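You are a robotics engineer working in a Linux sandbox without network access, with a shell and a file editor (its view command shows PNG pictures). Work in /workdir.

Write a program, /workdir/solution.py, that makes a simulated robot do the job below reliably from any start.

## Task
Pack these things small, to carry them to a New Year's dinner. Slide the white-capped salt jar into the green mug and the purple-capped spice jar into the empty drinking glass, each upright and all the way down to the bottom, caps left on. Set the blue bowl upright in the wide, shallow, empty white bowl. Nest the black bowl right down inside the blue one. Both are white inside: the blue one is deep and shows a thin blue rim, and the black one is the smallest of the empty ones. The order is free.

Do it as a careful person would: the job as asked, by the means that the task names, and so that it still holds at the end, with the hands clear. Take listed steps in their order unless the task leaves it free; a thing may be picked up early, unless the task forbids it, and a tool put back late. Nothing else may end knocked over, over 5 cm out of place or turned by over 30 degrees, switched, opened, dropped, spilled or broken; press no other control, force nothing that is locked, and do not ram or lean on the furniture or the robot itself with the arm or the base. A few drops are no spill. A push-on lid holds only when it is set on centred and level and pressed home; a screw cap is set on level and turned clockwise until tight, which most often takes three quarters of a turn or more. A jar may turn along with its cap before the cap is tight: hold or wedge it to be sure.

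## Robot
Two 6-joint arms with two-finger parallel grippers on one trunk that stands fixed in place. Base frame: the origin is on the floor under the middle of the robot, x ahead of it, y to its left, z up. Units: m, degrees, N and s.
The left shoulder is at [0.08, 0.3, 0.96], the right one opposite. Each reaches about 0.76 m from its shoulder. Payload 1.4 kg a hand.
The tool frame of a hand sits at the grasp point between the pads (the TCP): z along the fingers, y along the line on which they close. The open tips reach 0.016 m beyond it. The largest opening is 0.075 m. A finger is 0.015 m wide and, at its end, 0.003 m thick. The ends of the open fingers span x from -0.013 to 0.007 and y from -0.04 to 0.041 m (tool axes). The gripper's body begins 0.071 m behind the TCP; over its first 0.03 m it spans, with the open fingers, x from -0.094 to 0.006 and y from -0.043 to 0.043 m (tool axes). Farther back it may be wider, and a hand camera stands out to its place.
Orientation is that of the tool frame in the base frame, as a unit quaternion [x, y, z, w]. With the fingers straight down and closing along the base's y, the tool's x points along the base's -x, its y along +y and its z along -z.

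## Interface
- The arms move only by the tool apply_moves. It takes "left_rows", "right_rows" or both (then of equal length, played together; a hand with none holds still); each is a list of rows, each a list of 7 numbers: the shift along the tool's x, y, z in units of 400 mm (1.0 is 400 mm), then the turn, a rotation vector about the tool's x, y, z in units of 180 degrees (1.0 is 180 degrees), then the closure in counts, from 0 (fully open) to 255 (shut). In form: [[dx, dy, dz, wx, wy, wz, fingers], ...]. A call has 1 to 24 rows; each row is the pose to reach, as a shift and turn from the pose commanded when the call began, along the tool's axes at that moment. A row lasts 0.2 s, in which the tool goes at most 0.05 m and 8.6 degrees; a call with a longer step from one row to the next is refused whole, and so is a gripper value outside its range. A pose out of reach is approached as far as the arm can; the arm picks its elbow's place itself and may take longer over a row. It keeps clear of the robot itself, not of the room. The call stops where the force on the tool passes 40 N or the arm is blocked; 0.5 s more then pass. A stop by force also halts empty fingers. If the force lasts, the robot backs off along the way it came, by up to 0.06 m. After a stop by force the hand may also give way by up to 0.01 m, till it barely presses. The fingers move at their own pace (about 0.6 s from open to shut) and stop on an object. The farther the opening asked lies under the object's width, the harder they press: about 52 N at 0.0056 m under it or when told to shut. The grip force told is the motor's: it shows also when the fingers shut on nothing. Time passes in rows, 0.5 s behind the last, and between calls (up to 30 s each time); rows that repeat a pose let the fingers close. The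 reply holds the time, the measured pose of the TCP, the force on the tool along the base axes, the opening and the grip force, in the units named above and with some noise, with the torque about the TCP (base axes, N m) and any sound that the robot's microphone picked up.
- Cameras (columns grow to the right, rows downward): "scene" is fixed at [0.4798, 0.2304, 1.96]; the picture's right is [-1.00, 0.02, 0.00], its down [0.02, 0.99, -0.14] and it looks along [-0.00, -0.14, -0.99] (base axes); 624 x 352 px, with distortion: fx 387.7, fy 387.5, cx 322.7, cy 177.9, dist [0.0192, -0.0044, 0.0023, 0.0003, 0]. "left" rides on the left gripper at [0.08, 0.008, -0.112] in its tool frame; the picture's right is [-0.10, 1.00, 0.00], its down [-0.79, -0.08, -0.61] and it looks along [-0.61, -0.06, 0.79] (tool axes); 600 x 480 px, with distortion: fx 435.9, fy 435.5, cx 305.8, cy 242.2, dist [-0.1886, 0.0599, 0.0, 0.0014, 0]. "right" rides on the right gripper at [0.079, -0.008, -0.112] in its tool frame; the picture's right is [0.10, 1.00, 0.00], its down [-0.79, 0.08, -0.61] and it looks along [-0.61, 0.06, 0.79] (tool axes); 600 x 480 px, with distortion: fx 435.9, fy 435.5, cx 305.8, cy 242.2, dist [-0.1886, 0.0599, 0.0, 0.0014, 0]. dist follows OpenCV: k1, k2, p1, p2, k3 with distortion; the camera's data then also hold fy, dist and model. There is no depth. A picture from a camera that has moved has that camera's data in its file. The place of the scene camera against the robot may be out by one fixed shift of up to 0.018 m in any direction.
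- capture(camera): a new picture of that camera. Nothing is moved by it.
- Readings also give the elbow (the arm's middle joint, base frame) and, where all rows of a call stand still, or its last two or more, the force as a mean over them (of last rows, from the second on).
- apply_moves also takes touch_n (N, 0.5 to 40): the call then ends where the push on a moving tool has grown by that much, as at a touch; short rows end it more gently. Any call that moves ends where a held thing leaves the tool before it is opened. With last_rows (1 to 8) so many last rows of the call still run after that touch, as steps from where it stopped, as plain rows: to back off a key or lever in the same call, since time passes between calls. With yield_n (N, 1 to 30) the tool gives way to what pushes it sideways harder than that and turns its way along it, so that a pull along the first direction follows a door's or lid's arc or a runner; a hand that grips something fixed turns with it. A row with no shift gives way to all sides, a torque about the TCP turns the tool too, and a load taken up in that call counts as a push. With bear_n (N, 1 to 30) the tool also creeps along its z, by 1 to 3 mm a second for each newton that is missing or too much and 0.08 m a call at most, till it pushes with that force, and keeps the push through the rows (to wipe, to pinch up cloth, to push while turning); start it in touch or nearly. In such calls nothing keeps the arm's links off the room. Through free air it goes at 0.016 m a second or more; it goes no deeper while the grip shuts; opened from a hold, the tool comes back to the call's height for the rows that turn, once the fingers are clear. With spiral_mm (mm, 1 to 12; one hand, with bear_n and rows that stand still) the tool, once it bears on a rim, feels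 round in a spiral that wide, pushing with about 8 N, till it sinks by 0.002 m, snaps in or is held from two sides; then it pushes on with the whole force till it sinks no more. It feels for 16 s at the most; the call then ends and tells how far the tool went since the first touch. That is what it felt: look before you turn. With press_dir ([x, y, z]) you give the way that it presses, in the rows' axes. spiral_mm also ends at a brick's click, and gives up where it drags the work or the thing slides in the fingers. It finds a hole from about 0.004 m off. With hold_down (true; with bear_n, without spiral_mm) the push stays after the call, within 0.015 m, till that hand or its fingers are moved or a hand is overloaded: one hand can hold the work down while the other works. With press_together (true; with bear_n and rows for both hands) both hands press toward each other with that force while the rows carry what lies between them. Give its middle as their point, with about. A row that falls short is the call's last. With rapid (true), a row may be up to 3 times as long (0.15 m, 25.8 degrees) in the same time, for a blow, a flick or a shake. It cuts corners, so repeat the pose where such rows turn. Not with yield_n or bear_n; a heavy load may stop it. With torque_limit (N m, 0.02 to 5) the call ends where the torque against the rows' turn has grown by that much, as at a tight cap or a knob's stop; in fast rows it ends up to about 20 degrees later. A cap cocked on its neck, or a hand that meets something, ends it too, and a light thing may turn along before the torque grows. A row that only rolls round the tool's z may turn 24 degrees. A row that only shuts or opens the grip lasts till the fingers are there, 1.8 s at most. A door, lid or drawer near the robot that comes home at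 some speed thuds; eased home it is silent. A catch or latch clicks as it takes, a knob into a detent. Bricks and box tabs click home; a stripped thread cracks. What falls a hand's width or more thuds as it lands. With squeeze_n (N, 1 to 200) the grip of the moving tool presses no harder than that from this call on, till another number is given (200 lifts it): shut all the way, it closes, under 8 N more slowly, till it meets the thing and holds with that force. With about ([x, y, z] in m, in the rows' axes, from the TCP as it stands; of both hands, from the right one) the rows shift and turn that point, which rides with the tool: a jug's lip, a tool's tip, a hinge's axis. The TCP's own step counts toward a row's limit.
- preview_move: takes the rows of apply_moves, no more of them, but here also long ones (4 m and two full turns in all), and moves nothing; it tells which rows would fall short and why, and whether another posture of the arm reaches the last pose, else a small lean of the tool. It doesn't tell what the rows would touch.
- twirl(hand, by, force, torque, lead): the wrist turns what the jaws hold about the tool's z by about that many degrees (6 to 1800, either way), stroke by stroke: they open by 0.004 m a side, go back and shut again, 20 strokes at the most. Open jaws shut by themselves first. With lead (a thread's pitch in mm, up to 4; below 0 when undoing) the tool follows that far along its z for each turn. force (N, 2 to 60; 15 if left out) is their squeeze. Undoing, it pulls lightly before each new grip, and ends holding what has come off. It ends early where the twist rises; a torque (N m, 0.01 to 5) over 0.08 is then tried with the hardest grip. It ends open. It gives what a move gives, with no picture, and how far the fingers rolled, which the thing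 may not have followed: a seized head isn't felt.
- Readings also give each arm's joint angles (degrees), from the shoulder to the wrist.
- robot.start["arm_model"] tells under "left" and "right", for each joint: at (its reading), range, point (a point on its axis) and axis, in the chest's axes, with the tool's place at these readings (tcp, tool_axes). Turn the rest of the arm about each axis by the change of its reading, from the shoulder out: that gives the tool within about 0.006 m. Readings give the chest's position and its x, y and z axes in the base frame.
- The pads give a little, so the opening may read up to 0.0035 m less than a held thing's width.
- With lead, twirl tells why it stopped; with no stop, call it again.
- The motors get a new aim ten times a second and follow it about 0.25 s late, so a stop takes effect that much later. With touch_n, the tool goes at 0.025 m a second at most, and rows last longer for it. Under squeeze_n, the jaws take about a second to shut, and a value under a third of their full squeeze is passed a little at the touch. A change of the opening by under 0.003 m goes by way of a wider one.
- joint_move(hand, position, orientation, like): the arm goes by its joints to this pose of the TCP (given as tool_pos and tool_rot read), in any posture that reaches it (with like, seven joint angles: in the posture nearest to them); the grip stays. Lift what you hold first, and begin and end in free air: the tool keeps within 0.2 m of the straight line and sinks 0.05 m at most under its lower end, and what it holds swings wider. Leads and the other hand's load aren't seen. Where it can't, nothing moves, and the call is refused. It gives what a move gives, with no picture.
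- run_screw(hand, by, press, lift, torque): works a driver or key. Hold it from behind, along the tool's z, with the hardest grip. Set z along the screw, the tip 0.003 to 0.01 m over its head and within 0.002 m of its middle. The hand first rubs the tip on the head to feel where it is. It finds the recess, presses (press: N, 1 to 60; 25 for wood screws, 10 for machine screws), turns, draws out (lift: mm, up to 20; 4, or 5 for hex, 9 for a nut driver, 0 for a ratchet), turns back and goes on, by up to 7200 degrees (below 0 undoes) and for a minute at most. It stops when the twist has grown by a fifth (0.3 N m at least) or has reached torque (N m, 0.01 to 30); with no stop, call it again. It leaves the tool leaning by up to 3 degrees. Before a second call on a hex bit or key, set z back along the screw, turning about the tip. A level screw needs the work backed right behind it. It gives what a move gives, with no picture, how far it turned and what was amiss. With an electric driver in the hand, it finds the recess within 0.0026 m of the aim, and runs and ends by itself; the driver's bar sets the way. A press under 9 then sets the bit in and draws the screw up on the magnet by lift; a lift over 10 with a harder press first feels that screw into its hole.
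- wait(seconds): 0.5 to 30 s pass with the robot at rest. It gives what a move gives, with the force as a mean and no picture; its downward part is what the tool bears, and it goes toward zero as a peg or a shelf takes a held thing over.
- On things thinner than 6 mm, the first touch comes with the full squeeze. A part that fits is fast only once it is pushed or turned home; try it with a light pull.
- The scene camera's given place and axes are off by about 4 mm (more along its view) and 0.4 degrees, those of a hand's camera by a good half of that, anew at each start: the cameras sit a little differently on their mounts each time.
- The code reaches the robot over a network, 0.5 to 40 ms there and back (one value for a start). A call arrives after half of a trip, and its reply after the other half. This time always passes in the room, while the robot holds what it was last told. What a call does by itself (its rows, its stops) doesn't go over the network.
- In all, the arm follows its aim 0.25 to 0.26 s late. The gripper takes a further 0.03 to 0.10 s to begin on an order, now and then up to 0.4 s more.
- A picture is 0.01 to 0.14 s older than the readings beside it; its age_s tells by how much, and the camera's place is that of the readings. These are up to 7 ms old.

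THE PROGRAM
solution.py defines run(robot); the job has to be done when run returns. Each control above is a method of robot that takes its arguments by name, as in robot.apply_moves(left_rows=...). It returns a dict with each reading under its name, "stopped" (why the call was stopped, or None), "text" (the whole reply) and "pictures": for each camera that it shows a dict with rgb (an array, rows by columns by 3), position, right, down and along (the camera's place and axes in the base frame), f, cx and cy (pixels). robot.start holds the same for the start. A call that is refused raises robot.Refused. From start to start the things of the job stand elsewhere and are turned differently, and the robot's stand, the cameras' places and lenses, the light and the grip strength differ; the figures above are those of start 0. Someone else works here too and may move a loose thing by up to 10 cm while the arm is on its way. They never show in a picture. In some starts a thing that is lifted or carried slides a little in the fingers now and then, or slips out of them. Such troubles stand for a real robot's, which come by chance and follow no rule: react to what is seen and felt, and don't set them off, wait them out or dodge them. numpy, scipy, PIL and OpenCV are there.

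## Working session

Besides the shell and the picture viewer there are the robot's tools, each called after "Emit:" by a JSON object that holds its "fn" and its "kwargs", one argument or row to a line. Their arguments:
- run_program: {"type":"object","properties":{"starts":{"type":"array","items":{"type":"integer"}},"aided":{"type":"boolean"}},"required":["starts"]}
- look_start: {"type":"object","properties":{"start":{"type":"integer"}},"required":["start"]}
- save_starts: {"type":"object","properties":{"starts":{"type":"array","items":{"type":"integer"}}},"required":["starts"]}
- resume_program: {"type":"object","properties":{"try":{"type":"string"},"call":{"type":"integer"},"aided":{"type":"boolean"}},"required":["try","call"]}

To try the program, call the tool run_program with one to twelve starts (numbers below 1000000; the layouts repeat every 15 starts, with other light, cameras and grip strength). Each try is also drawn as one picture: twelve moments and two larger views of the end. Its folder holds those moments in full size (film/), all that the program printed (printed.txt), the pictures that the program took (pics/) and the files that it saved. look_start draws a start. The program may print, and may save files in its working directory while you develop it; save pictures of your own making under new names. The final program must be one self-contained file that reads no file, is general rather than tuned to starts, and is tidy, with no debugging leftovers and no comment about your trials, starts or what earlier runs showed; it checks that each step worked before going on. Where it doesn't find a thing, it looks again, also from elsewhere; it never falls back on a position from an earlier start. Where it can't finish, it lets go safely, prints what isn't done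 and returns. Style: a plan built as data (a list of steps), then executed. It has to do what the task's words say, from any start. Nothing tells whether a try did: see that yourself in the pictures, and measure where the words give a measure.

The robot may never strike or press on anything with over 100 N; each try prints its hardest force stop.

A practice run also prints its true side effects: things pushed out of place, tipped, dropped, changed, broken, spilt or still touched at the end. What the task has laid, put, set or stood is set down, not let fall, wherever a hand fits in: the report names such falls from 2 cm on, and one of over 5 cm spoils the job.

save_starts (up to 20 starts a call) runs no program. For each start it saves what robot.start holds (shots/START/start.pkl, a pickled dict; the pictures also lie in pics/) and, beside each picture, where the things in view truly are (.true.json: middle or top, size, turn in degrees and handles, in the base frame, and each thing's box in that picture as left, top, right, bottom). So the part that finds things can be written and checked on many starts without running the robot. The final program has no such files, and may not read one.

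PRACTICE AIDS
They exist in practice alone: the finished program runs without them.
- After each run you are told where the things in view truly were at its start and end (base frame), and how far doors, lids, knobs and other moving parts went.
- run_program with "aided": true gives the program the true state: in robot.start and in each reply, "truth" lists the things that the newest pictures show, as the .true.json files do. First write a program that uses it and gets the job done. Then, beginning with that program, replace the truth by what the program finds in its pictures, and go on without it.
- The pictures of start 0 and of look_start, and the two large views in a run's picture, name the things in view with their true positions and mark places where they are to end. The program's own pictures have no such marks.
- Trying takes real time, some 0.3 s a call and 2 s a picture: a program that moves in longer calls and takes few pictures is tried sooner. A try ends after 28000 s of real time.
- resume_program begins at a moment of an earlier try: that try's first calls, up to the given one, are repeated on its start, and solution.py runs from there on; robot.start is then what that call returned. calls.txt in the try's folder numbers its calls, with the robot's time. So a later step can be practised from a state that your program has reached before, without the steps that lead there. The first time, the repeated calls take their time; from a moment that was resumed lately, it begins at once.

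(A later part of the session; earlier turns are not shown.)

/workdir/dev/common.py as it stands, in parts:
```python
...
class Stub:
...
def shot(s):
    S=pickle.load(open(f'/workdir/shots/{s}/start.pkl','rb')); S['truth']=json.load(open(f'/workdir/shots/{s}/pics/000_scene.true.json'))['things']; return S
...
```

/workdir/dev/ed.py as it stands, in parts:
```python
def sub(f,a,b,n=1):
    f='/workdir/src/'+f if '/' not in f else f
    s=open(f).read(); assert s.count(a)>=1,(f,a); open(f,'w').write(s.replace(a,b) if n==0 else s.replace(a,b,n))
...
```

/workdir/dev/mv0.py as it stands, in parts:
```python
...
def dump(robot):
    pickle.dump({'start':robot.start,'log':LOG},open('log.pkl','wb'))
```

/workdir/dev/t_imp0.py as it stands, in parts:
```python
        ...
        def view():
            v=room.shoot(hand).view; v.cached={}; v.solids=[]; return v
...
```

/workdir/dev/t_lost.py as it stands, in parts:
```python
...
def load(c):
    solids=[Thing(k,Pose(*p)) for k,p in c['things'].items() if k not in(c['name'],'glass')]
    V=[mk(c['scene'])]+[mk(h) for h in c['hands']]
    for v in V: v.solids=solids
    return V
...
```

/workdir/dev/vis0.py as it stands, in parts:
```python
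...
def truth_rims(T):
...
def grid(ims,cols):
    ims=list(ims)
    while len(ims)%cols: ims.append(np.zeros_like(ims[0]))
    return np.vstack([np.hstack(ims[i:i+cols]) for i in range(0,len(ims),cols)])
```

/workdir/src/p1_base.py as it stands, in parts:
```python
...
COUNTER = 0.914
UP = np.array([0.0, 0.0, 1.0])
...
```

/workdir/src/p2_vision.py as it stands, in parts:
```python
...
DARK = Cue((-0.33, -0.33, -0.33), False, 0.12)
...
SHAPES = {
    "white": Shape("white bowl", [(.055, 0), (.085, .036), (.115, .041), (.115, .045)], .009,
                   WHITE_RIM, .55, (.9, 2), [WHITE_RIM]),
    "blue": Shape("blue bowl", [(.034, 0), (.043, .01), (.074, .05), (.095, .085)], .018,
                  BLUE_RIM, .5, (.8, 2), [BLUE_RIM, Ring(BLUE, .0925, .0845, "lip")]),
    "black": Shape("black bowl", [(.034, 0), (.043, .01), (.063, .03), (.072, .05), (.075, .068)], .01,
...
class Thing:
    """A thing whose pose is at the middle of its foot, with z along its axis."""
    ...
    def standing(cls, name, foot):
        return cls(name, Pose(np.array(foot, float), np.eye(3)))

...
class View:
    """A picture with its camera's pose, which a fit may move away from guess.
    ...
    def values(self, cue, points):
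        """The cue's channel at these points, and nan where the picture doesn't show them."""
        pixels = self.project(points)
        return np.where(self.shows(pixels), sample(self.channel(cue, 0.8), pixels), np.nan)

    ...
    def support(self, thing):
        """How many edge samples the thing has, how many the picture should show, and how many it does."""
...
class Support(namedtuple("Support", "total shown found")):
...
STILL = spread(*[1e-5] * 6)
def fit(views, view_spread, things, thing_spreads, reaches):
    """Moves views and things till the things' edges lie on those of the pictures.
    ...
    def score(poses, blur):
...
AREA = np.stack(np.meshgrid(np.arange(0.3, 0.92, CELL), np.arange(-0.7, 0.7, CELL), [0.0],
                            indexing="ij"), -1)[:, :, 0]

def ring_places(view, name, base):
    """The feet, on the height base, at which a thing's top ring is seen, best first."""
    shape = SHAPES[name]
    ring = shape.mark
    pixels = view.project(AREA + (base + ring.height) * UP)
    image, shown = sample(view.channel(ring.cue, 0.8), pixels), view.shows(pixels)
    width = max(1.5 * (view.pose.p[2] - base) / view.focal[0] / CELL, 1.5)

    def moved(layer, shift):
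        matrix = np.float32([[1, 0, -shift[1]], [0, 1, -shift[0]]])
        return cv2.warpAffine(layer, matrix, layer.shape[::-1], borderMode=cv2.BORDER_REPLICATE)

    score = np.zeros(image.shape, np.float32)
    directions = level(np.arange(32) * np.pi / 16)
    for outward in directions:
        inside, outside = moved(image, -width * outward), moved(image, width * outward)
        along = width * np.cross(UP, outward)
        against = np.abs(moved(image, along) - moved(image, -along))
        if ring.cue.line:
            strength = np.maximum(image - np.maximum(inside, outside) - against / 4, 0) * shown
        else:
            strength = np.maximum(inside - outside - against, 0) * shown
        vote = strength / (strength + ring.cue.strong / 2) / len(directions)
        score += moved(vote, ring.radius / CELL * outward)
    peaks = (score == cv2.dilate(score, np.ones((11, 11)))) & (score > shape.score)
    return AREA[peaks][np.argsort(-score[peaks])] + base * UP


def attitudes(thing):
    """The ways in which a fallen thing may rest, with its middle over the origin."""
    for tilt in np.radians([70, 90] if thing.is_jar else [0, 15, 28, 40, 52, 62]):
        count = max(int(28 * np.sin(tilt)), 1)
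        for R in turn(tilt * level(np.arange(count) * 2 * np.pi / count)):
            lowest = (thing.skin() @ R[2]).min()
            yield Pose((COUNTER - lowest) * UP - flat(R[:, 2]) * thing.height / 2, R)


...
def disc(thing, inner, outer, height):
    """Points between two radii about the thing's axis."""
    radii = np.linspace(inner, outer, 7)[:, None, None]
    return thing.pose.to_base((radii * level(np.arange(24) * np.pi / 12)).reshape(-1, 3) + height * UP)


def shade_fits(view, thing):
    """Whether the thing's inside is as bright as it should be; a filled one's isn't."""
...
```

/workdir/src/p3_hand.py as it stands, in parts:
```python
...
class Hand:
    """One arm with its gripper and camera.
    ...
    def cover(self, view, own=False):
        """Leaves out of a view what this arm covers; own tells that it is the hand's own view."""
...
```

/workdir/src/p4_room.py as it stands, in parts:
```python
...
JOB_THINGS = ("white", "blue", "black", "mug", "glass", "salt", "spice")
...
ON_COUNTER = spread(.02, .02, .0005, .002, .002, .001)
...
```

```bash
cd /workdir && cat src/p4_room.py src/p5_plan.py
```

```text
# ---------------------------------------------------------------- the room

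JOB_THINGS = ("white", "blue", "black", "mug", "glass", "salt", "spice")

# How uncertain the scene camera and a hand's errors are at first, and from one pose to the next.
SCENE_SPREAD = spread(.011, .011, .011, .008, .008, .008)
FIRST_ERRORS = spread(*[.035] * 6, *[.008] * 3, *[.002] * 3, *[.004] * 3)
LATER_ERRORS = spread(*[.003] * 6, *[.001] * 3, *[.0003] * 3, *[.001] * 3)
SINGLE_VIEW = spread(.0012, .0012, .0012, .003, .003, .003)
MOUNT_SPREAD = spread(.002, .002, .002, .003, .003, .003)

# How far a thing may be from where it was thought to be.
ON_COUNTER = spread(.02, .02, .0005, .002, .002, .001)
SETTLED = spread(.0015, .0015, .0005, .002, .002, .001)
IN_CONTAINER = spread(.01, .01, .001, .02, .02, .001)
# How far a held thing may have slid and turned; y is the closing direction and z its own axis.
JAR_SLACK = np.array([.0012, .001, .003, .015, .02, .08])
BOWL_SLACK = np.array([.003, .003, .003, .08, .08, .08])

# A view with the hand that took it (None for the scene camera) and that hand's reading.
Shot = namedtuple("Shot", "view hand reading")


def floor_of(container):
    return container.foot + container.shape.floor * UP


class Room:
    """The hands, the things on the counter, and the cameras that tell where they are."""

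    def __init__(self, robot):
        self.robot = robot
        self.hands = [Hand(robot, side) for side in ("left", "right")]
        self.scene_pose = View(robot.start["pictures"]["scene"]).pose
        self.things = {}
        self.handle = None
        self.edge = None
        self.bowl_places = []
        # The views of the latest look, and the things that were not where the pictures were searched.
        self.views = []
        self.unseen = set()

    def shoot(self, hand=None):
        """A new picture from a hand's camera or the scene camera."""
        camera = hand.side if hand else "scene"
        view = View(self.robot.capture(camera=camera)["pictures"][camera])
        view.pose = view.guess = hand.pose.times(hand.mount) if hand else self.scene_pose
        for other in self.hands:
            other.cover(view, own=other is hand)
        view.solids = [thing for thing in self.things.values() if thing.name != "glass"]
        return Shot(view, hand, hand and hand.reading)

    def adjust(self, shots, scene_spread, error_spread, things, thing_spreads, reaches):
        """Fits the things, the scene camera's pose and the hands' errors to the shots."""
        prior = block_diag(scene_spread, error_spread, error_spread)
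        slopes = np.zeros((len(shots), 6, len(prior)))
        for slope, (view, hand, reading) in zip(slopes, shots):
            if hand:
                first = 6 + len(hand.errors) * self.hands.index(hand)
                slope[:, first:first + len(hand.errors)] = hand.error_slopes(reading)
                view.guess = hand.real(reading).times(hand.mount)
            else:
                slope[:, :6] = np.eye(6)
                view.guess = self.scene_pose
        slopes = np.vstack(slopes)
        views = [shot.view for shot in shots]
        own = block_diag(*[SINGLE_VIEW if shot.hand else STILL for shot in shots])
        view_spread = slopes @ prior @ slopes.T + own
        fit(views, view_spread, things, thing_spreads, reaches)
        twists = np.concatenate([view.guess.twist_to(view.pose) for view in views])
        change = prior @ slopes.T @ np.linalg.solve(view_spread, twists)
        self.scene_pose = self.scene_pose.twisted(change[:6])
        for hand, part in zip(self.hands, np.split(change[6:], 2)):
            hand.errors += part

    def find_things(self):
        """Finds the things in a scene picture; returns the names of those that are missing."""
        self.things = {}
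        view = self.shoot().view
        for name in JOB_THINGS + ("pepper",):
            near = self.things["salt"].foot if name == "pepper" and "salt" in self.things else None
            thing = find(view, name, self.things.values(), near)
            if thing:
                self.things[name] = thing
        things = list(self.things.values())
        fit([view], STILL, things, [ON_COUNTER] * len(things), (4, 3, 2))
        self.find_handle(view)
        if things:
            self.edge = counter_edge(view, things)
        self.bowl_places = [copy(self.things[name]) for name in ("blue", "black") if name in self.things]
        return [name for name in JOB_THINGS if name not in self.things]

    def find_handle(self, view):
        if "mug" in self.things:
            self.handle = handle_of(view, self.things["mug"])

    def fit_mount(self, hand, views):
        """Finds how the hand's camera sits from the outline of its open fingers."""
        bare = [copy(view) for view in views]
        for view in bare:
            view.free, view.solids = np.ones_like(view.free), []
            view.pose = view.guess = hand.mount
        shared = np.kron(np.ones((len(bare),) * 2), MOUNT_SPREAD) + np.kron(np.eye(len(bare)), STILL)
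        fit(bare, shared, [Fingers()], [STILL], (14, 8, 4, 3))
        hand.mount = bare[0].pose

    def calibrate(self, shots):
        """Finds the errors of arms and scene camera from shots of the things as they stand."""
        scene = self.shoot()
        moved = self.track(scene.view)
        things = [thing for name, thing in self.things.items() if name in JOB_THINGS and name not in moved]
        shots = [scene] + shots
        for hand in self.hands:
            self.fit_mount(hand, [shot.view for shot in shots if shot.hand is hand])
        for view, hand, reading in shots:
            if hand:
                view.guess = hand.real(reading).times(hand.mount)
                aim_roughly(view, things)
                fit([view], spread(.015, .015, .015, .06, .06, .06), things, [STILL] * len(things), (12, 8, 6, 4))
        for reaches in ((6, 4, 3), (3, 2, 2)):
            self.adjust(shots, SCENE_SPREAD, FIRST_ERRORS, things, [ON_COUNTER] * len(things), reaches)
        rest = [thing for thing in self.things.values() if thing not in things]
        scene.view.guess = scene.view.pose
        fit([scene.view], STILL, rest, [ON_COUNTER] * len(rest), (8, 5, 3, 2))
        self.find_handle(scene.view)
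        self.edge = counter_edge(scene.view, list(self.things.values()))

    def loose_things(self):
        held = [hand.held for hand in self.hands]
        return [thing for thing in self.things.values() if thing not in held]

    def seen_things(self):
        return [thing for thing in self.loose_things() if thing.name not in self.unseen]

    def container_of(self, thing):
        """The innermost other thing whose hollow holds this one's foot."""
        return min((other for other in self.seen_things() if other.holds(thing)),
                   key=lambda other: other.radius, default=None)

    def places_to_try(self, view, thing):
        """Feet at which a thing that has moved may be, with their spreads."""
        yield thing.foot, IN_CONTAINER if self.container_of(thing) else ON_COUNTER
        others = [other for other in self.seen_things() if other is not thing and not thing.holds(other)]
        found = find(view, thing.name, others, thing.foot)
        if found:
            yield found.foot, ON_COUNTER
        for other in others:
            if not other.is_jar and other.radius > thing.radius:
                yield floor_of(other), IN_CONTAINER

    def follow_thing(self, view, thing):
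        """Puts a thing where the view shows it clearly better than at its last place."""
        support = view.support(thing)
        for foot, foot_spread in self.places_to_try(view, thing):
            if thing.name in self.unseen or np.linalg.norm(foot - thing.foot) < 0.15:
                trial = Thing.standing(thing.name, foot)
                fit([view], STILL, [trial], [foot_spread], (5, 3, 2))
                if view.support(trial).beats(support):
                    thing.pose = trial.pose
                    return

    def track(self, view):
        """Follows the things in a scene view; returns the names of those that have moved."""
        moved = set()
        for thing in self.loose_things():
            if not view.support(thing).confirms:
                before = thing.foot
                self.follow_thing(view, thing)
                if np.linalg.norm(thing.foot - before) > 0.01:
                    moved.add(thing.name)
            if view.support(thing).confirms:
                self.unseen.discard(thing.name)
        if "mug" in moved:
            self.find_handle(view)
        return moved

    def find_grip(self, hand):
        """Finds from the latest views how the held thing lies in the hand."""
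        thing, tool = hand.held, hand.pose
        anchor = Pose(tool.p, axes_of(np.cross(tool.R[:, 1], thing.axis), tool.R[:, 1], thing.axis))
        if thing.is_jar:
            score, slack, enough = partial(hand.imprint.likeness, self.views[-1]), JAR_SLACK, 0.7
        else:
            score, slack, enough = edge_score(self.views, thing), BOWL_SLACK, 0.4
        for widen in (1, 3):
            found, merit = search(score, anchor, thing.pose, widen * slack, 0.03 * widen)
            if merit > enough or widen == 1:
                axes = found.R if thing.is_jar else turn_onto(thing.axis, found.R[:, 2]) @ thing.pose.R
                thing.pose = Pose(found.p, axes)
            if merit > enough:
                break
        hand.grip = tool.inverse().times(thing.pose)

    def look(self, hand=None, watched=None):
        """Brings the things up to date from the scene camera, and with a hand's camera that hand too.

        The hand's camera may deny only the watched thing. Returns the names of those that have moved.
        """
        shots = [self.shoot()] + ([self.shoot(hand)] if hand else [])
        self.views = [shot.view for shot in shots]
        if hand and hand.held:
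            self.find_grip(hand)
        moved = self.track(self.views[0])
        things = self.seen_things()
        spreads = [IN_CONTAINER / 25 if self.container_of(thing) else SETTLED for thing in things]
        self.adjust(shots, STILL, LATER_ERRORS, things, spreads, (10, 6, 4, 3) if hand else (3, 2))
        if hand and hand.held:
            hand.held.pose = hand.pose.times(hand.grip)
        for thing in self.loose_things():
            supports = [view.support(thing) for view in self.views]
            if any(support.confirms for support in supports):
                self.unseen.discard(thing.name)
            elif supports[0].denies or (thing is watched and supports[-1].denies):
                self.unseen.add(thing.name)
        return moved

    def obstacles(self):
        return list(self.things.values()) + ([self.handle] if self.handle else [])

    def clearance(self, points, radii, leave_out):
        """The least gap, over the last axis but one, between balls and the counter or a thing."""
        above, before = points[..., 2] - COUNTER, self.edge - points[..., 0]
        gaps = np.where((above > 0) & (before > 0), np.hypot(above, before), np.maximum(above, before)) - radii
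        for thing in self.obstacles():
            if thing.name not in leave_out:
                reach = np.hypot(thing.radius, thing.height / 2) + radii + 0.05
                near = np.linalg.norm(points - (thing.foot + thing.top) / 2, axis=-1) < reach
                gaps[near] = np.minimum(gaps[near], thing.distance(points[near]) - (radii + 0 * gaps)[near])
        return np.minimum(gaps.min(-1), 0.05)

    def hand_clearance(self, hand, poses, opening, absent=(), touched=()):
        """The hand's least gap at each pose; its fingers may come near what is touched."""
        fingers = np.vstack([finger_points(opening, side, 0.025) for side in (1, -1)])
        return np.minimum(self.clearance(*hand.balls(poses), absent),
                          self.clearance(poses.to_base(fingers), 0.0, (*absent, *touched)))

    def free_spots(self, thing):
        """Places for the thing on the counter where a bowl once stood and nothing stands now."""
        spots = []
        for bowl in self.bowl_places:
            for ahead in np.arange(self.edge + thing.shape.outline[0][0] + 0.025, bowl.foot[0] + 0.06, 0.045):
                for aside in (-0.045, 0.0, 0.045):
                    spot = np.array([ahead, bowl.foot[1] + aside, COUNTER])
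                    skin = spot + thing.skin() + 0.05 * UP * (thing.skin()[:, 2:] == 0)
                    if (np.linalg.norm(spot - bowl.foot) < bowl.radius + 0.01
                            and self.clearance(skin, 0.0, [thing.name]) > 0.02):
                        spots.append(spot)
        return spots

    @contextmanager
    def supposing(self, things):
        """Has the room hold these things for a while in place of the real ones."""
        real = self.things
        self.things = {**real, **{thing.name: thing for thing in things}}
        try:
            yield
        finally:
            self.things = real


# ---------------------------------------------------------------- planning

def levelled(hand, path):
    """The path turned so that the held thing is upright, except near its ends."""
    axes = path.R @ hand.grip.R[:, 2]
    shares = np.linspace(0, 1, len(axes))[:, None]
    wanted = UP + (axes[0] - UP) * np.maximum(1 - 3 * shares, 0) + (axes[-1] - UP) * np.maximum(2 * shares - 1, 0)
    return Pose(path.p, turn_onto(axes, unit(wanted)) @ path.R)


def gaps_at(room, hand, poses):
    """The clearance of the hand, with what it holds, at each pose."""
    if not hand.held:
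        return room.hand_clearance(hand, poses, hand.opening)
    absent = [hand.held.name]
    return np.minimum(room.hand_clearance(hand, poses, hand.opening, absent),
                      room.clearance(poses.times(hand.grip).to_base(hand.held.skin()), 0.0, absent))


def gaps_wanted(room, hand, path, gap):
    """The gap to keep at each pose of a path, which is less near ends that are in a narrow place."""
    first, last = gaps_at(room, hand, path.at([0, -1]))
    from_start, to_end = (np.linalg.norm(path.p - path.p[index], axis=1) for index in (0, -1))
    return np.minimum(gap, np.minimum(first + 0.2 * from_start, last + 0.2 * to_end) - 0.002)


def arched(room, hand, path, gap):
    """The path raised as far as the gap demands, and drawn in where the arm wouldn't reach.

    A held thing is also brought down that far, so that it doesn't fall deep if it slips.
    """
    ends = hand.angles(path.at([0, -1]))
    bend = min(ends[:, 2].min() + hand.errors[2], np.radians(35))
    least = np.minimum(hand.chain.limits[:, 0] + 0.04, ends.min(0))
    most = np.maximum(hand.chain.limits[:, 1] - 0.04, ends.max(0))

    def at_heights(heights):
        poses = Pose(flat(path.p) + heights[..., None] * UP, path.R + 0 * heights[..., None, None])
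        return hand.pose_at(np.clip(hand.angles(poses, bend), least, most))

    step, own = 0.008, path.p[:, 2]
    heights = (own[[0, -1]].min() + 0 * own if hand.held else own) + np.arange(0, 0.2, step)[:, None]
    tight = gaps_at(room, hand, at_heights(heights)) < gaps_wanted(room, hand, path, gap + 0.002)
    needed = np.where(tight, heights + step, heights[0]).max(0)
    needed[[0, -1]] = own[[0, -1]]
    apart = np.linalg.norm(flat(path.p[:, None] - path.p), axis=-1)
    poses = at_heights((needed - 1.5 * apart).max(1))
    return straight([path.at(0), *(poses.at(index) for index in range(len(own))), path.at(-1)])


def route(room, hand, goal, gap):
    """A path to the goal within the arm's reach that keeps the gap, or nearly."""
    plain = hand.path_by_joints(goal)
    for base in [levelled(hand, plain), plain] if hand.held else [plain]:
        path = arched(room, hand, base, gap)
        lack = np.max(gaps_wanted(room, hand, path, gap) - gaps_at(room, hand, path))
        if hand.reaches(path) and lack < gap / 2:
            return path
    raise Trouble(f"the {hand.side} arm finds no clear way")


def viewpoint(room, hand, point, pitch, roll, swerve):
    """A pose from which the hand's camera sees the point past its fingers, or None."""
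    sight = unit(np.array([-0.32, 0.0, 1.0]))
    for extra in np.radians([0, 5, 10, 15]):
        for distance in (0.33, 0.38, 0.29):
            R = tool_axes(hand.bearing(point) + swerve, pitch + extra, roll)
            pose = Pose(point - R @ (distance * sight + hand.mount.p), R)
            if hand.spare(pose) > 0.012 and room.hand_clearance(hand, pose, FULL_OPENING) > 0.04:
                return pose
    return None


# How far the fingers reach down a cap or a bowl's wall, the range of openings that a good grip
# has, and an opening that frees the thing.
Grasp = namedtuple("Grasp", "depth widths release")
GRASPS = {
    "blue": Grasp(.029, (.0025, .02), .04),
    "black": Grasp(.018, (.0015, .008), .013),
    "salt": Grasp(.013, (.046, .058), .06),
    "spice": Grasp(.015, (.032, .044), .046),
}
# Pairs of leans in degrees, at the top and at the bottom of a way down. They lengthen the reach.
JAR_LEANS = [(0, 0), (4, 0), (8, 0), (12, 0), (12, 2), (14, 4)]
BOWL_LEANS = [(0, 0), (10, 0), (20, 0), (30, 0)]
# The merit of a way is the least of its spare reach and its clearance.
ENOUGH = 0.008
PLENTY = 0.025

# A way is a row of tool poses from above down to where a thing rests.
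Way = namedtuple("Way", "merit poses")
# A move takes a thing by a hold, which is the tool's pose in the thing's axes, to a foot point.
Move = namedtuple("Move", "merit hand hold foot container")


def wall_slope(bowl):
    """The angle from upright of the part of a bowl's wall that is gripped."""
    radii, heights = np.array(bowl.shape.outline).T
    depth = GRASPS[bowl.name].depth
    return np.arctan2(bowl.radius - np.interp(bowl.height - depth, heights, radii), depth)


def holds(thing):
    """All holds on a thing: a jar by its cap at any pitch, a bowl by its rim at a few slants."""
    depth = GRASPS[thing.name].depth
    if thing.is_jar:
        R = tool_axes(0.0, np.radians(np.arange(36, 92, 3)))
        return Pose((thing.height - depth) * UP - R @ [0.007, 0, 0.008], R)
    slope = wall_slope(thing)
    slants = np.radians([0, 22, 45] * 2)
    R = tool_axes(0.0, slope, np.radians([90] * 3 + [-90] * 3)) @ turn(-slants[:, None] * [0, 1, 0])
    half_depths = (depth - 0.006 * np.sin(slants))[:, None] / 2
    mid_finger = np.radians(22.5)
    pads = [0.001, 0, 0.016] - half_depths / np.cos(slants - mid_finger)[:, None] * [
        np.sin(mid_finger), 0, np.cos(mid_finger)]
    on_wall = [0.002 - thing.radius, 0, thing.height] + half_depths * tool_axes(0.0, slope)[:, 2]
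    return Pose(on_wall - (R @ pads[..., None])[..., 0], R)


def hang(thing, hold, container):
    """How far above a container's floor a jar still is when the fingers meet the rim."""
    if not (container and thing.is_jar):
        return 0.0
    points = hold.to_base(finger_points(2 * thing.radius, 1, 0.002))
    over_rim = np.hypot(points[..., 0], points[..., 1]) > container.radius - 0.006
    below = container.height - container.shape.floor - points[..., 2]
    return np.max(below * over_rim)


def way_down(room, hand, hold, thing, container=None, picking=False, staying=False):
    """The best way for a hand to come down, with this hold, to a thing at rest.

    When staying, it is the way that turns the hand least.
    """
    depth = container.height - container.shape.floor if container else 0.0
    low = 0.0 if picking else hang(thing, hold, container)
    rises = np.linspace(max(depth + 0.025, 0.05 if thing.is_jar else 0.065), low, 4)
    leans = np.radians(JAR_LEANS if thing.is_jar else BOWL_LEANS)
    lean = np.linspace(leans[:, 0], leans[:, 1], len(rises), axis=-1)
    bearing = hand.bearing(thing.foot)
    tipping = turn(-lean.reshape(-1, 1) * level(bearing + np.pi / 2)).reshape(*lean.shape, 3, 3)
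    pivots = np.maximum(depth - rises, 0)[:, None] / 2 * UP
    feet = thing.foot + rises[:, None] * UP + pivots - (tipping @ pivots[..., None])[..., 0]
    swerves = np.radians(np.arange(-180, 180, 7.5))
    resting = turn_onto(UP, thing.axis)
    if staying:
        present = hand.pose.R @ hold.R.T
        ahead = resting.T @ turn_onto(present[:, 2], thing.axis) @ present
    else:
        ahead = turn((bearing - heading_of(hold.R[:, 2])) * UP)
    spun = (resting @ turn(swerves[:, None] * UP) @ ahead)[:, None, None]
    poses = Pose(feet, tipping @ spun).times(hold)
    poses = Pose(poses.p.reshape(-1, len(rises), 3), poses.R.reshape(-1, len(rises), 3, 3))
    cost = ((0.04 if staying else 0.001) * np.abs(swerves)[:, None] + leans @ [0.012, 0.04]).ravel() + 0.03 * low
    merit = np.minimum(hand.spare(poses).min(1), PLENTY)
    usable = merit > 0
    if usable.any():
        opening = FULL_OPENING if picking else GRASPS[thing.name].release
        own = [thing.name]
        gaps = room.hand_clearance(hand, poses.at(usable), opening, [] if picking else own,
                                   own + ([container.name, "handle", "white"] if container else []))
        merit[usable] = np.minimum(merit[usable], gaps.min(1))
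    best = np.argmax(np.where(merit < ENOUGH, 4 * merit - 0.03, merit) - cost)
    return Way(merit[best] if merit[best] < ENOUGH else max(merit[best] - cost[best], ENOUGH), poses.at(best))


def merits(room, thing, container=None, picking=False):
    """The merit of the best way down to a thing at rest, for each hand and each hold."""
    every = holds(thing)
    return np.array([[way_down(room, hand, every.at(index), thing, container, picking).merit
                      for index in range(len(every.p))] for hand in room.hands])


def best_move(room, placed, container, picks, places):
    merit = np.minimum(picks, places)
    hand, index = np.unravel_index(np.argmax(merit + 0.05 * (picks + places)), merit.shape)
    return Move(merit[hand, index], room.hands[hand], holds(placed).at(index), placed.foot, container)


def next_move(room, thing, container):
    """The move that brings a thing into its container, or else to a spot from which one does."""
    packed = Thing.standing(thing.name, floor_of(container))
    picks = merits(room, thing, room.container_of(thing), picking=True)
    places = merits(room, packed, container)
    move = best_move(room, packed, container, picks, places)
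    if move.merit >= ENOUGH + 0.002 or min(picks.max(), places.max()) < ENOUGH:
        return move
    for spot in room.free_spots(thing):
        moved = Thing.standing(thing.name, spot)
        first = best_move(room, moved, None, picks, merits(room, moved))
        if first.merit > move.merit:
            with room.supposing([moved]):
                second = np.minimum(merits(room, moved, picking=True), places).max()
            relay = first._replace(merit=min(first.merit, second))
            move = max(move, relay, key=lambda option: option.merit + 0.003 * bool(option.container))
    return move
```

```bash
cd /workdir && cat src/p6_job.py; cat dev/t_det.py dev/t_lost2.py dev/common.py
```

```text
# ------------------------------------------------------------------ skills

CARRYING_SPEED = 0.12
FREE_SPEED = 0.2


def rise(hand):
    """Brings a hand up from in front of the counter, keeping back from its edge."""
    back = hand.pose.shifted([-0.03, 0, 0.02])
    hand.through(back, back.shifted(0.115 * UP), speed=FREE_SPEED)
    place = np.array([0.33, hand.pose.p[1], 1.16])
    hand.follow(hand.path_by_joints(Pose(place, tool_axes(hand.bearing(place), np.radians(32)))), FREE_SPEED)


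def parking(hand):
    """A pose beside the counter's working area, out of the scene camera's way."""
    return Pose(np.array([0.22, 0.46 * hand.outward, 1.16]), tool_axes(hand.outward * np.pi / 4, np.pi / 4))


def travel(room, hand, goal, gap=0.035):
    hand.follow(route(room, hand, goal, gap), CARRYING_SPEED if hand.held else FREE_SPEED)


def park(room, hand):
    if not hand.pose.near(parking(hand), 0.04):
        travel(room, hand, parking(hand))


def go_to_view(room, hand, point, pitch, roll=0, swerve=0):
    """Brings a hand to where its camera sees the point, with angles in degrees; tells whether it could."""
    pose = viewpoint(room, hand, point, *np.radians([pitch, hand.outward * roll, hand.outward * swerve]))
    if pose:
        travel(room, hand, pose)
        hand.play(np.zeros((2, 6)))
    return bool(pose)


# What each hand looks at to find its errors: the nearest of some things, with pitch, roll and swerve.
SURVEY = [(("blue", "black"), 25, 0, 0), (("white",), 30, 80, 0), (("salt", "spice"), 50, 0, 20),
          (("mug",), 55, 0, -20), (("white",), 30, -80, 0), (("white",), 40, 0, 0)]


def survey(room):
    """Takes pictures of the things with both hands."""
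    shots = []
    for hand in room.hands:
        for names, *angles in SURVEY:
            things = [room.things[name] for name in names if name in room.things] or room.things.values()
            thing = min(things, key=lambda thing: np.linalg.norm(thing.foot - hand.chain.base))
            if go_to_view(room, hand, (thing.foot + thing.top) / 2, *angles):
                shots.append(room.shoot(hand))
        park(room, hand)
    return shots


def get_ready(room):
    """Finds the things, and the errors of arms and cameras."""
    for hand in room.hands:
        rise(hand)
        hand.follow(hand.path_by_joints(parking(hand)), FREE_SPEED)
    for _ in range(3):
        if not room.find_things():
            break
    if len(room.things) < 3:
        raise Trouble("too few of the things are in view")
    room.calibrate(survey(room))


def watch(room, hand, thing):
    """Looks, and gives up the plan if anything has moved or the thing isn't seen."""
    for name in room.look(hand, thing):
        raise Trouble(f"the {SHAPES[name].label} has moved")
    if thing and thing.name in room.unseen:
        raise Trouble(f"the {thing.shape.label} isn't seen at its place")


def line_up(room, hand, watched, plan):
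    """Brings the hand to the top of a way down that is planned anew after each look; returns the way."""
    path = route(room, hand, plan().poses.at(0), 0.02)
    far = np.flatnonzero(np.linalg.norm(path.p - path.p[-1], axis=1) > 0.1)
    if len(far) > 5:
        hand.follow(path.at(slice(far[-1] + 1)), CARRYING_SPEED if hand.held else FREE_SPEED)
        watch(room, hand, watched)
    for looks in range(4):
        way = plan(staying=looks > 0)
        if way.merit < ENOUGH / 4:
            raise Trouble(f"the {hand.side} hand has no room")
        if looks and hand.pose.near(way.poses.at(0), 0.005):
            break
        if not hand.pose.near(way.poses.at(0), 0.02):
            travel(room, hand, way.poses.at(0), 0.02)
        hand.settle(way.poses.at(0), 0.004)
        watch(room, hand, watched)
    return way.poses


def descend(hand, poses):
    """Goes down through poses in short steps, and gives up where the hand is held back."""
    steps = straight([hand.pose, *poses], 0.022, np.radians(8))
    for index in range(1, len(steps.p)):
        hand.way_out.insert(0, steps.at(index - 1))
        hand.through(steps.at(index), speed=0.04)
        if hand.pose.p[2] > steps.p[index, 2] + 0.011:
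            raise Trouble(f"the {hand.side} hand is held back on its way down")


def pick(room, hand, thing, hold):
    """Takes hold of a thing and lifts it a little."""
    hand.set_opening(FULL_OPENING)
    way = line_up(room, hand, thing, partial(way_down, room, hand, hold, thing, room.container_of(thing), True))
    planned = thing.foot
    descend(hand, [way.at(2)])
    watch(room, hand, thing)
    grasp = way.at(3).shifted(thing.foot - planned)
    descend(hand, [grasp])
    hand.settle(grasp, 0.003)
    watch(room, hand, thing)
    grip = room.views[-1].pose.times(hand.mount.inverse()).inverse().times(thing.pose)
    if thing.is_jar:
        hand.imprint = Imprint(room.views[-1], thing)
        grip = grip.shifted(grip.to_base(thing.height * UP[None])[0] * [0, -1, 0])
    hand.empty_sag = hand.sag
    hand.set_opening(0.0, squeeze_n=50)
    low, high = GRASPS[thing.name].widths
    if not low < hand.opening < high:
        raise Trouble(f"the fingers haven't taken the {thing.shape.label} well")
    hand.held, hand.grip = thing, grip
    hand.way_out = [way.at(2), way.at(1)]
    hand.back_out()
    room.look(hand)


def let_go(hand):
    """Opens the fingers just enough, and draws them off the thing."""
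    thing, hand.held = hand.held, None
    hand.set_opening(GRASPS[thing.name].release)
    if not thing.is_jar:
        outward, slope = unit(flat(hand.pose.p - thing.foot)), wall_slope(thing)
        up_the_wall = np.cos(slope) * UP + np.sin(slope) * outward
        hand.way_out = [hand.pose.shifted(0.045 * up_the_wall - 0.002 * outward)]
    hand.back_out()
    hand.set_opening(FULL_OPENING)


def place(room, hand, spot, container):
    """Sets the held thing down in a container, or else on a spot."""
    thing = hand.held

    def at_rest():
        return Thing.standing(thing.name, floor_of(container) if container else spot)

    def plan(staying=False):
        return way_down(room, hand, hand.grip.inverse(), at_rest(), container, staying=staying)

    way = line_up(room, hand, container, plan)
    descend(hand, [way.at(1), way.at(2), way.at(3).shifted(0.012 * UP)])
    hand.set_down(way.at(3))
    thing.pose = Pose(flat(thing.foot) + at_rest().foot[2] * UP, np.eye(3))
    let_go(hand)


def examine(room, hand, thing):
    """Measures from the side how a thing lies in its container."""
    if go_to_view(room, hand, (thing.foot + thing.top) / 2, 50 if thing.is_jar else 40):
        room.look(hand)
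        if not thing.is_jar:
            slack = np.array([.008, .008, .005, .1, .1, .001])
            thing.pose = search(edge_score(room.views, thing), Pose(thing.top, np.eye(3)), thing.pose, slack)[0]
    park(room, hand)
    room.look()


def step_back(room, hand):
    """Brings a hand out of harm's way after a trouble, and looks at the things anew."""
    if hand.held and hand.opening < GRASPS[hand.held.name].widths[0]:
        room.unseen.add(hand.held.name)
        hand.held.pose = Pose(flat(hand.held.foot) + COUNTER * UP, np.eye(3))
        hand.held = None
    if not hand.held:
        hand.set_opening(FULL_OPENING)
    hand.back_out()
    if not hand.held:
        park(room, hand)
    room.look(hand if hand.held else None)


# ----------------------------------------------------------------- the job

# A step puts a thing into a container; it may have to wait for another step.
Step = namedtuple("Step", "thing container after")
BLUE_IN_WHITE = Step("blue", "white", None)
PLAN = [
    Step("spice", "glass", None),
    BLUE_IN_WHITE,
    Step("black", "blue", BLUE_IN_WHITE),
    Step("salt", "mug", None),
]
PASSES = 2
ATTEMPTS = 5


def is_done(room, step):
    seen = {thing.name: thing for thing in room.seen_things()}
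    thing, container = seen.get(step.thing), seen.get(step.container)
    return bool(thing and container and room.container_of(thing) is container
                and thing.tilt < np.radians(8) and thing.foot[2] < floor_of(container)[2] + 0.008)


def carry_out(room, step):
    """Works at a step till it is done, or no way is left."""
    move = None
    for _ in range(ATTEMPTS):
        if is_done(room, step) or {step.thing, step.container} & room.unseen:
            break
        thing, container = room.things[step.thing], room.things[step.container]
        if not (move and move.hand.held):
            move = next_move(room, thing, container)
            if move.merit < ENOUGH:
                break
        try:
            if not move.hand.held:
                pick(room, move.hand, thing, move.hold)
            place(room, move.hand, move.foot, move.container)
            examine(room, move.hand, thing)
        except Trouble as trouble:
            print(f"{thing.shape.label}: {trouble}"[:160])
            step_back(room, move.hand)


def run(robot):
    room = Room(robot)
    try:
        get_ready(room)
        for step in PLAN * PASSES:
            if not step.after or is_done(room, step.after):
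                carry_out(room, step)
    except Trouble as trouble:
        print(f"Giving up: {trouble}")
    for step in PLAN:
        if not is_done(room, step):
            print(f"Not done: the {SHAPES[step.thing].label} isn't in the {SHAPES[step.container].label}.")
exec(open('/workdir/dev/common.py').read())
ims=[]
for s in range(20):
    S=shot(s); rims=truth_rims(S['truth']); v=View(S['pictures']['scene']); hs=[Hand(Stub(S),a) for a in('left','right')]
    for h in hs: h.cover(v)
    T={}; o=''
    for k in SHAPES:
        if k=='handle': continue
        t=find(v,k,T.values())
        if t is None: o+=f' NO-{k}'; continue
        T[k]=t
    fit([v],STILL,list(T.values()),[spread(.02,.02,.0005,.002,.002,.001)]*len(T),(4,3,2))
    d=np.array([t.top-rims[k][0] for k,t in T.items() if k in rims]); m=np.median(d,0)
    h=handle_of(v,T['mug']); tm=[t for t in S['truth'] if t['name']=='mug'][0]
    dh=np.degrees(heading_of(h.foot-T['mug'].foot)-heading_of(np.array(tm['handles'][0])-rims['mug'][0])); dh=(dh+180)%360-180
    print(s,'shift',m*1e3,'max',(np.abs(d-m).max()*1e3).round(1),'handle',dh.round(),'edge',round(counter_edge(v,list(T.values()))-m[0],3),[tuple(map(int,v.support(t))) for t in T.values()],o)
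    if s in(3,5,12,13): ims.append(draw(v,T.values()))
cv2.imwrite('/workdir/view/m.png',grid(ims,2))
exec(open('/workdir/dev/t_lost.py').read().split("if __name__")[0])
def worth(views,t):
    S=np.sum([v.support(t) for v in views],0); return S[2]/(S[1]+25)
room=Room(Stub(shot(0)))
def slack(t): return np.array([.005,.005,.001,.03,.03,.12] if t.lies else [.004,.004,.002,.03,.03,.001] if t.is_jar else [.005,.005,.007,.12,.12,.12])
for c in C:
    if c['truth'][0][2]<0: continue
    V=load(c); t=Thing.standing(c['name'],flat(c['near'])+COUNTER*UP); o=f"{c['run'][-2:]} {c['name']:5s} {c['truth'][1]:2d}"; t0=time.time()
    room.things={k:Thing(k,Pose(*p)) for k,p in c['things'].items()}; room.things[t.name]=t; room.unseen={t.name}
    T=[Thing.standing(t.name,f) for f,s in room.places_to_try(V[0],t) if np.linalg.norm(f-t.foot)<0.25]+fallen_things(V[0],t,5)
    for x in T: fit(V[:1],STILL,[x],[spread(*slack(x)*([2,2,.3,1,1,1] if x.tilt>0.1 else [3,3,.1,.1,.1,.1]))],(4,3,2))
    L=sorted(T,key=lambda x:-worth(V[:1],x)); o+=' | '+' '.join(f'{err(x,c):6s} {worth(V[:1],x):.2f}' for x in L[:3])
    for W in ([V[0],V[1]],[V[0],V[2]]):
      U=[copy(x) for x in T]
      for x in U:
        x.pose=search(edge_score(W,x),Pose((x.top+x.foot)/2,np.eye(3)),x.pose,slack(x))[0]
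        fit(W,block_diag(STILL,SINGLE_VIEW),[x],[spread(*slack(x))],(5,3,2))
        x.w=worth(W,x); x.s=[f'{s.found}/{s.shown}' for s in [v.support(x) for v in W]]
        for v in V: v.pose=v.guess
      L=sorted(U,key=lambda x:-x.w); o+=' | '+' '.join(f'{err(x,c):6s} {x.w:.2f}' for x in L[:2])+' '+' '.join(L[0].s)
    print(o,f'{time.time()-t0:.1f}s',flush=True)
import sys,pickle,json,time,glob
sys.path.insert(0,'/workdir/dev')
from vis0 import truth_rims,dots,grid
exec(''.join(open(f).read() for f in sorted(glob.glob('/workdir/src/p*.py'))))
np.set_printoptions(linewidth=220,suppress=True,precision=2)
class Stub:
    def __init__(s,start): s.start=start
def shot(s):
    S=pickle.load(open(f'/workdir/shots/{s}/start.pkl','rb')); S['truth']=json.load(open(f'/workdir/shots/{s}/pics/000_scene.true.json'))['things']; return S
def draw(view,things,sc=1):
    im=view.rgb.copy(); im[view.free==0]=im[view.free==0]*0.6+[60,0,0]; im=cv2.resize(im.clip(0,255).astype(np.uint8),None,fx=sc,fy=sc,interpolation=cv2.INTER_CUBIC)
    for t in things:
        for e in t.samples(view):
            px,n=view.edge_pixels(e); o,f=view.edge_offsets(e.cue,px,n,3); f&=np.abs(o)<1.3; sh=view.shows(px)
            [cv2.circle(im,tuple(((p+.5)*sc-.5).round().astype(int).tolist()),2 if sc==1 else 1,(0,255,0) if ok else (255,0,0),-1) for p,ok in zip(px[sh],f[sh])]
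    return im[...,::-1]
import replay
class Cam:
    def __init__(s,D): s.D=D; s.start=D['start']; s.call=0
    def capture(s,camera):
        for c in (s.call,s.call-1):
            if camera in s.D['log'][c-1][2].get('pictures',{}): return {'pictures':{camera:replay.pic(s.D,c)[1]}}
def cases(run):
    """Yields (case, room, hand) with the room as it was after each look."""
    D=replay.load(run); cam=Cam(D); room=Room(cam)
    for c in pickle.load(open(f'/workdir/runs/{run}/cases.pkl','rb')):
        cam.call=c['call']; room.scene_pose=Pose(*c['scene']); room.edge=c['edge']; room.things={k:Thing(k,Pose(*p)) for k,p in c['things'].items()}
        for h in room.hands:
            s=c['hands'][h.side]; h.errors=s['errors'].copy(); h.mount=Pose(*s['mount']); h.reading=Pose(*s['reading']); h.opening=s['opening']; h.held=None
        yield c,room,next((h for h in room.hands if h.side==c['side']),None)
MID=dict(blue=.0425,white=.0225,black=.034,glass=.046,salt=.04,spice=.043,mug=.0475)
def miss(t,c): return (t.foot+MID[t.name]*t.axis-c['truth'][t.name][0])*1e3
```

```bash
cd /workdir && cat dev/ed.py && cat > dev/t_score.py <<'EOF'
exec(open('/workdir/dev/common.py').read())
import os,re,inspect
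src=open('/workdir/src/p2_vision.py').read()
f=src[src.index('def ring_places'):src.index('def attitudes')]
f=f.replace('ring_places','ring_all').replace('(score > shape.score)','(score > 0.12)').replace('return AREA[peaks][np.argsort(-score[peaks])] + base * UP','return AREA[peaks][np.argsort(-score[peaks])] + base * UP, -np.sort(-score[peaks])')
exec(f)
R={k:[] for k in JOB_THINGS}
def shade(view,thing):
    inside = -view.values(DARK, disc(thing, 0, 0.7 * thing.radius, 0.85 * thing.height))
    around = -view.values(DARK, disc(thing, 1.3 * thing.radius, 1.3 * thing.radius + 0.03, thing.height / 2))
    return np.nanmedian(inside) / np.nanpercentile(around, 60)
for s in sorted(int(d) for d in os.listdir('/workdir/shots')):
    S=shot(s); rims=truth_rims(S['truth']); v=View(S['pictures']['scene']); hs=[Hand(Stub(S),a) for a in('left','right')]
    for h in hs: h.cover(v)
    for k in JOB_THINGS:
        F,sc=ring_all(v,k,COUNTER); tr=rims[k][0]
        d=np.linalg.norm((F-tr)[:,:2],axis=1); i=np.flatnonzero(d<0.03)
        if not len(i): print(s,k,'none'); continue
        i=i[0]; t=Thing.standing(k,F[i]); fit([v],STILL,[t],[ON_COUNTER],(4,3,2)); su=v.support(t)
        false=[(sc[j],Thing.standing(k,F[j])) for j in np.flatnonzero(d>0.03)[:6]]
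        false=[(a,b) for a,b in false if shade_fits(v,b)]
        for a,b in false: fit([v],STILL,[b],[ON_COUNTER],(4,3,2))
        fs=[v.support(b) for a,b in false]
        R[k].append((s,sc[i],false[0][0] if false else 0,shade(v,t),su.found/su.shown,su.found,max([x.found/max(x.shown,1) for x in fs]+[0])))
for k in R:
    A=np.array(R[k]); print(k,'thr',SHAPES[k].score,SHAPES[k].shade,'true score min/5%/med',np.percentile(A[:,1],[0,5,50]),'false max/95%',np.percentile(A[:,2],[100,95]),'margin min',(A[:,1]-A[:,2]).min().round(2),'shade',np.percentile(A[:,3],[0,100]),'support',np.percentile(A[:,4],[0,5,50]),'found',A[:,5].min(),'false support',np.percentile(A[:,6],[100,95]),'worst',A[np.argsort(A[:,1])[:4],0])
pickle.dump(R,open('/tmp/score.pkl','wb'))
EOF
time python3 dev/t_score.py
```

```text
def sub(f,a,b,n=1):
    f='/workdir/src/'+f if '/' not in f else f
    s=open(f).read(); assert s.count(a)>=1,(f,a); open(f,'w').write(s.replace(a,b) if n==0 else s.replace(a,b,n))
def between(f,a,b,new):
    f='/workdir/src/'+f if '/' not in f else f
    s=open(f).read(); i=s.index(a); j=s.index(b,i) if b else len(s); open(f,'w').write(s[:i]+new+s[j:])
P1,P2,P3,P4,P5,P6='p1_base.py','p2_vision.py','p3_hand.py','p4_room.py','p5_plan.py','p6_job.py'Traceback (most recent call last):
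  File "/workdir/dev/t_score.py", line 16, in <module>
    F,sc=ring_all(v,k,COUNTER); tr=rims[k][0]
                                   ~~~~^^^
KeyError: 'salt'

real	0m51.770s
user	0m38.537s
sys	0m9.478s
```

```bash
cd /workdir && python3 - <<'EOF'
exec(open('/workdir/dev/common.py').read())
import os
for s in sorted(int(d) for d in os.listdir('/workdir/shots')):
    S=shot(s); rims=truth_rims(S['truth'])
    m=[k for k in JOB_THINGS if k not in rims]
    if m: print(s,s%15,m,[t['name'] for t in S['truth']])
EOF
grep -n "def truth_rims" -A22 dev/vis0.py
```

```text
31 1 ['salt'] ['mug', 'garlic powder jar', 'tumbler', 'noodle bowl', 'pasta bowl', 'cereal bowl', 'top drawer', 'pan cupboard door', 'garlic powder cap', 'coarse salt cap', 'second drawer']
35 5 ['spice'] ['coarse salt jar', 'mug', 'tumbler', 'noodle bowl', 'pasta bowl', 'cereal bowl', 'oven mode dial', 'teaspoon', 'top drawer', 'pan cupboard door', 'garlic powder cap', 'rice glass', 'rear left burner knob', 'coarse salt cap', 'second drawer', 'black pepper jar']
70 10 ['salt'] ['mug', 'garlic powder jar', 'tumbler', 'noodle bowl', 'pasta bowl', 'cereal bowl', 'top drawer', 'coarse salt cap', 'second drawer', 'garlic powder cap', 'pan cupboard door', 'black pepper jar', 'black pepper cap', 'oven mode dial']
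78 3 ['salt'] ['mug', 'garlic powder jar', 'tumbler', 'noodle bowl', 'pasta bowl', 'cereal bowl', 'top drawer', 'pan cupboard door', 'garlic powder cap', 'coarse salt cap', 'second drawer', 'black pepper jar']
16:def truth_rims(T):
17-    T={t['name']:t for t in T}; o={}
18-    for n,k,r in(('noodle bowl','blue',0.095),('pasta bowl','white',0.115),('cereal bowl','black',0.075),('tumbler','glass',0.04),('coarse salt jar','salt',0.0265),('garlic powder jar','spice',0.0195),('mug','mug',0.04)):
19-        if n not in T: continue
20-        c=np.r_[T[n]['centre'][:2],T[n]['foot_top_z'][1]]
21-        if k in('salt','spice'): c[2]+=0.003
22-        if k=='mug':
23-            a=np.radians(T[n]['yaw']); c[:2]-=0.018*np.array([np.cos(a),np.sin(a)])
24-        o[k]=(c,r)
25-    return o
26-def dots(im,uv,col,sc=1):
27-    for u in uv:
28-        x,y=int(round((u[0]+.5)*sc-.5)),int(round((u[1]+.5)*sc-.5))
29-        if 0<=x<im.shape[1] and 0<=y<im.shape[0]: im[y,x]=col
30-def grid(ims,cols):
31-    ims=list(ims)
32-    while len(ims)%cols: ims.append(np.zeros_like(ims[0]))
33-    return np.vstack([np.hstack(ims[i:i+cols]) for i in range(0,len(ims),cols)])
```

```bash
cd /workdir && python3 - <<'EOF'
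exec(open('dev/ed.py').read())
sub('/workdir/dev/vis0.py',"        if n not in T: continue\n","        if n not in T:\n            cap=n.replace(' jar',' cap')\n            if k in('salt','spice') and cap in T: o[k]=(np.r_[T[cap]['centre'][:2],T[cap]['foot_top_z'][1]],r)\n            continue\n")
EOF
time python3 dev/t_score.py
```

```text
white thr 0.55 (0.9, 2) true score min/5%/med [0.72 0.79 0.88] false max/95% [0.51 0.44] margin min 0.25 shade [1.13 1.36] support [0.65 0.74 0.98] found 63.0 false support [0.49 0.42] worst [36. 81. 51. 67.]
blue thr 0.5 (0.8, 2) true score min/5%/med [0.54 0.6  0.73] false max/95% [0.57 0.5 ] margin min 0.12 shade [0.83 1.22] support [0.62 0.65 0.78] found 48.0 false support [0.52 0.44] worst [42. 56. 72. 11.]
black thr 0.5 (0.92, 2) true score min/5%/med [0.45 0.49 0.62] false max/95% [0.55 0.48] margin min 0.0 shade [0.77 1.26] support [0.62 0.67 0.78] found 36.0 false support [0.76 0.55] worst [52.  8. 83. 80.]
mug thr 0.28 (0.2, 1.5) true score min/5%/med [0.16 0.26 0.38] false max/95% [0.28 0.26] margin min -0.04 shade [0.29 0.87] support [0.37 0.53 0.76] found 15.0 false support [0.74 0.54] worst [43. 63. 83. 33.]
glass thr 0.38 (0.5, 1.1) true score min/5%/med [0.3  0.42 0.58] false max/95% [0.56 0.34] margin min -0.09 shade [0.71 1.14] support [0.33 0.56 0.79] found 16.0 false support [0.93 0.71] worst [84. 48. 32. 31.]
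salt thr 0.65 (1.0, 3) true score min/5%/med [0.8  0.85 0.88] false max/95% [0.73 0.67] margin min 0.16 shade [1.2  1.53] support [0.92 1.   1.  ] found 24.0 false support [0.92 0.85] worst [73. 13. 83. 53.]
spice thr 0.55 (0.3, 1.0) true score min/5%/med [0.61 0.67 0.8 ] false max/95% [0.47 0.44] margin min 0.13 shade [0.65 0.73] support [0.65 0.85 1.  ] found 17.0 false support [1.   0.77] worst [32. 55.  2. 10.]
real	1m42.863s
user	1m50.209s
sys	0m20.697s
```

```bash
cd /workdir && python3 - <<'EOF'
exec(open('/workdir/dev/common.py').read())
R=pickle.load(open('/tmp/score.pkl','rb'))
for k in('black','mug','glass','blue'):
    A=np.array(R[k]); lo,hi=SHAPES[k].shade
    bad=(A[:,1]<SHAPES[k].score+0.0)|(A[:,1]-A[:,2]<0.04)|(A[:,3]<lo+.02)|(A[:,3]>hi-.02)|(A[:,4]<.5)
    print(k); print(A[bad])
ims=[]
for s in (43,63,84,48,52,83):
    im=np.asarray(shot(s)['pictures']['scene']['rgb'])[...,::-1].copy(); cv2.putText(im,str(s),(5,20),0,.7,(0,0,255),2); ims.append(im)
cv2.imwrite('view/m.png',grid(ims,2))
EOF
```

```text
black
[[ 3.    0.53  0.45  0.86  0.86 49.    0.46]
 [ 8.    0.46  0.43  1.08  0.7  45.    0.4 ]
 [18.    0.55  0.47  0.89  0.9  52.    0.55]
 [48.    0.55  0.46  0.92  0.89 50.    0.47]
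 [52.    0.45  0.45  1.01  0.67 47.    0.32]
 [65.    0.5   0.43  1.1   0.73 47.    0.37]
 [67.    0.49  0.37  1.16  0.78 61.    0.31]
 [78.    0.56  0.52  0.77  0.9  52.    0.47]
 [80.    0.48  0.46  0.98  0.71 54.    0.46]
 [83.    0.46  0.38  1.03  0.62 36.    0.37]]
mug
[[25.    0.27  0.24  0.51  0.59 27.    0.29]
 [29.    0.26  0.2   0.77  0.83 38.    0.29]
 [31.    0.37  0.15  0.32  0.46 19.    0.36]
 [33.    0.25  0.17  0.81  0.98 45.    0.2 ]
 [38.    0.27  0.2   0.77  1.   46.    0.19]
 [43.    0.16  0.2   0.81  0.89 41.    0.17]
 [62.    0.43  0.26  0.29  0.37 15.    0.52]
 [63.    0.22  0.18  0.83  0.91 43.    0.26]
 [70.    0.37  0.26  0.34  0.43 18.    0.4 ]
 [72.    0.36  0.13  0.37  0.49 20.    0.26]
 [83.    0.25  0.18  0.69  1.   46.    0.29]]
glass
[[31.    0.41  0.17  1.14  0.56 27.    0.35]
 [48.    0.37  0.25  1.01  0.56 27.    0.33]
 [50.    0.47  0.56  0.81  0.83 40.    0.9 ]
 [84.    0.3   0.24  0.97  0.33 16.    0.35]]
blue
[]
```

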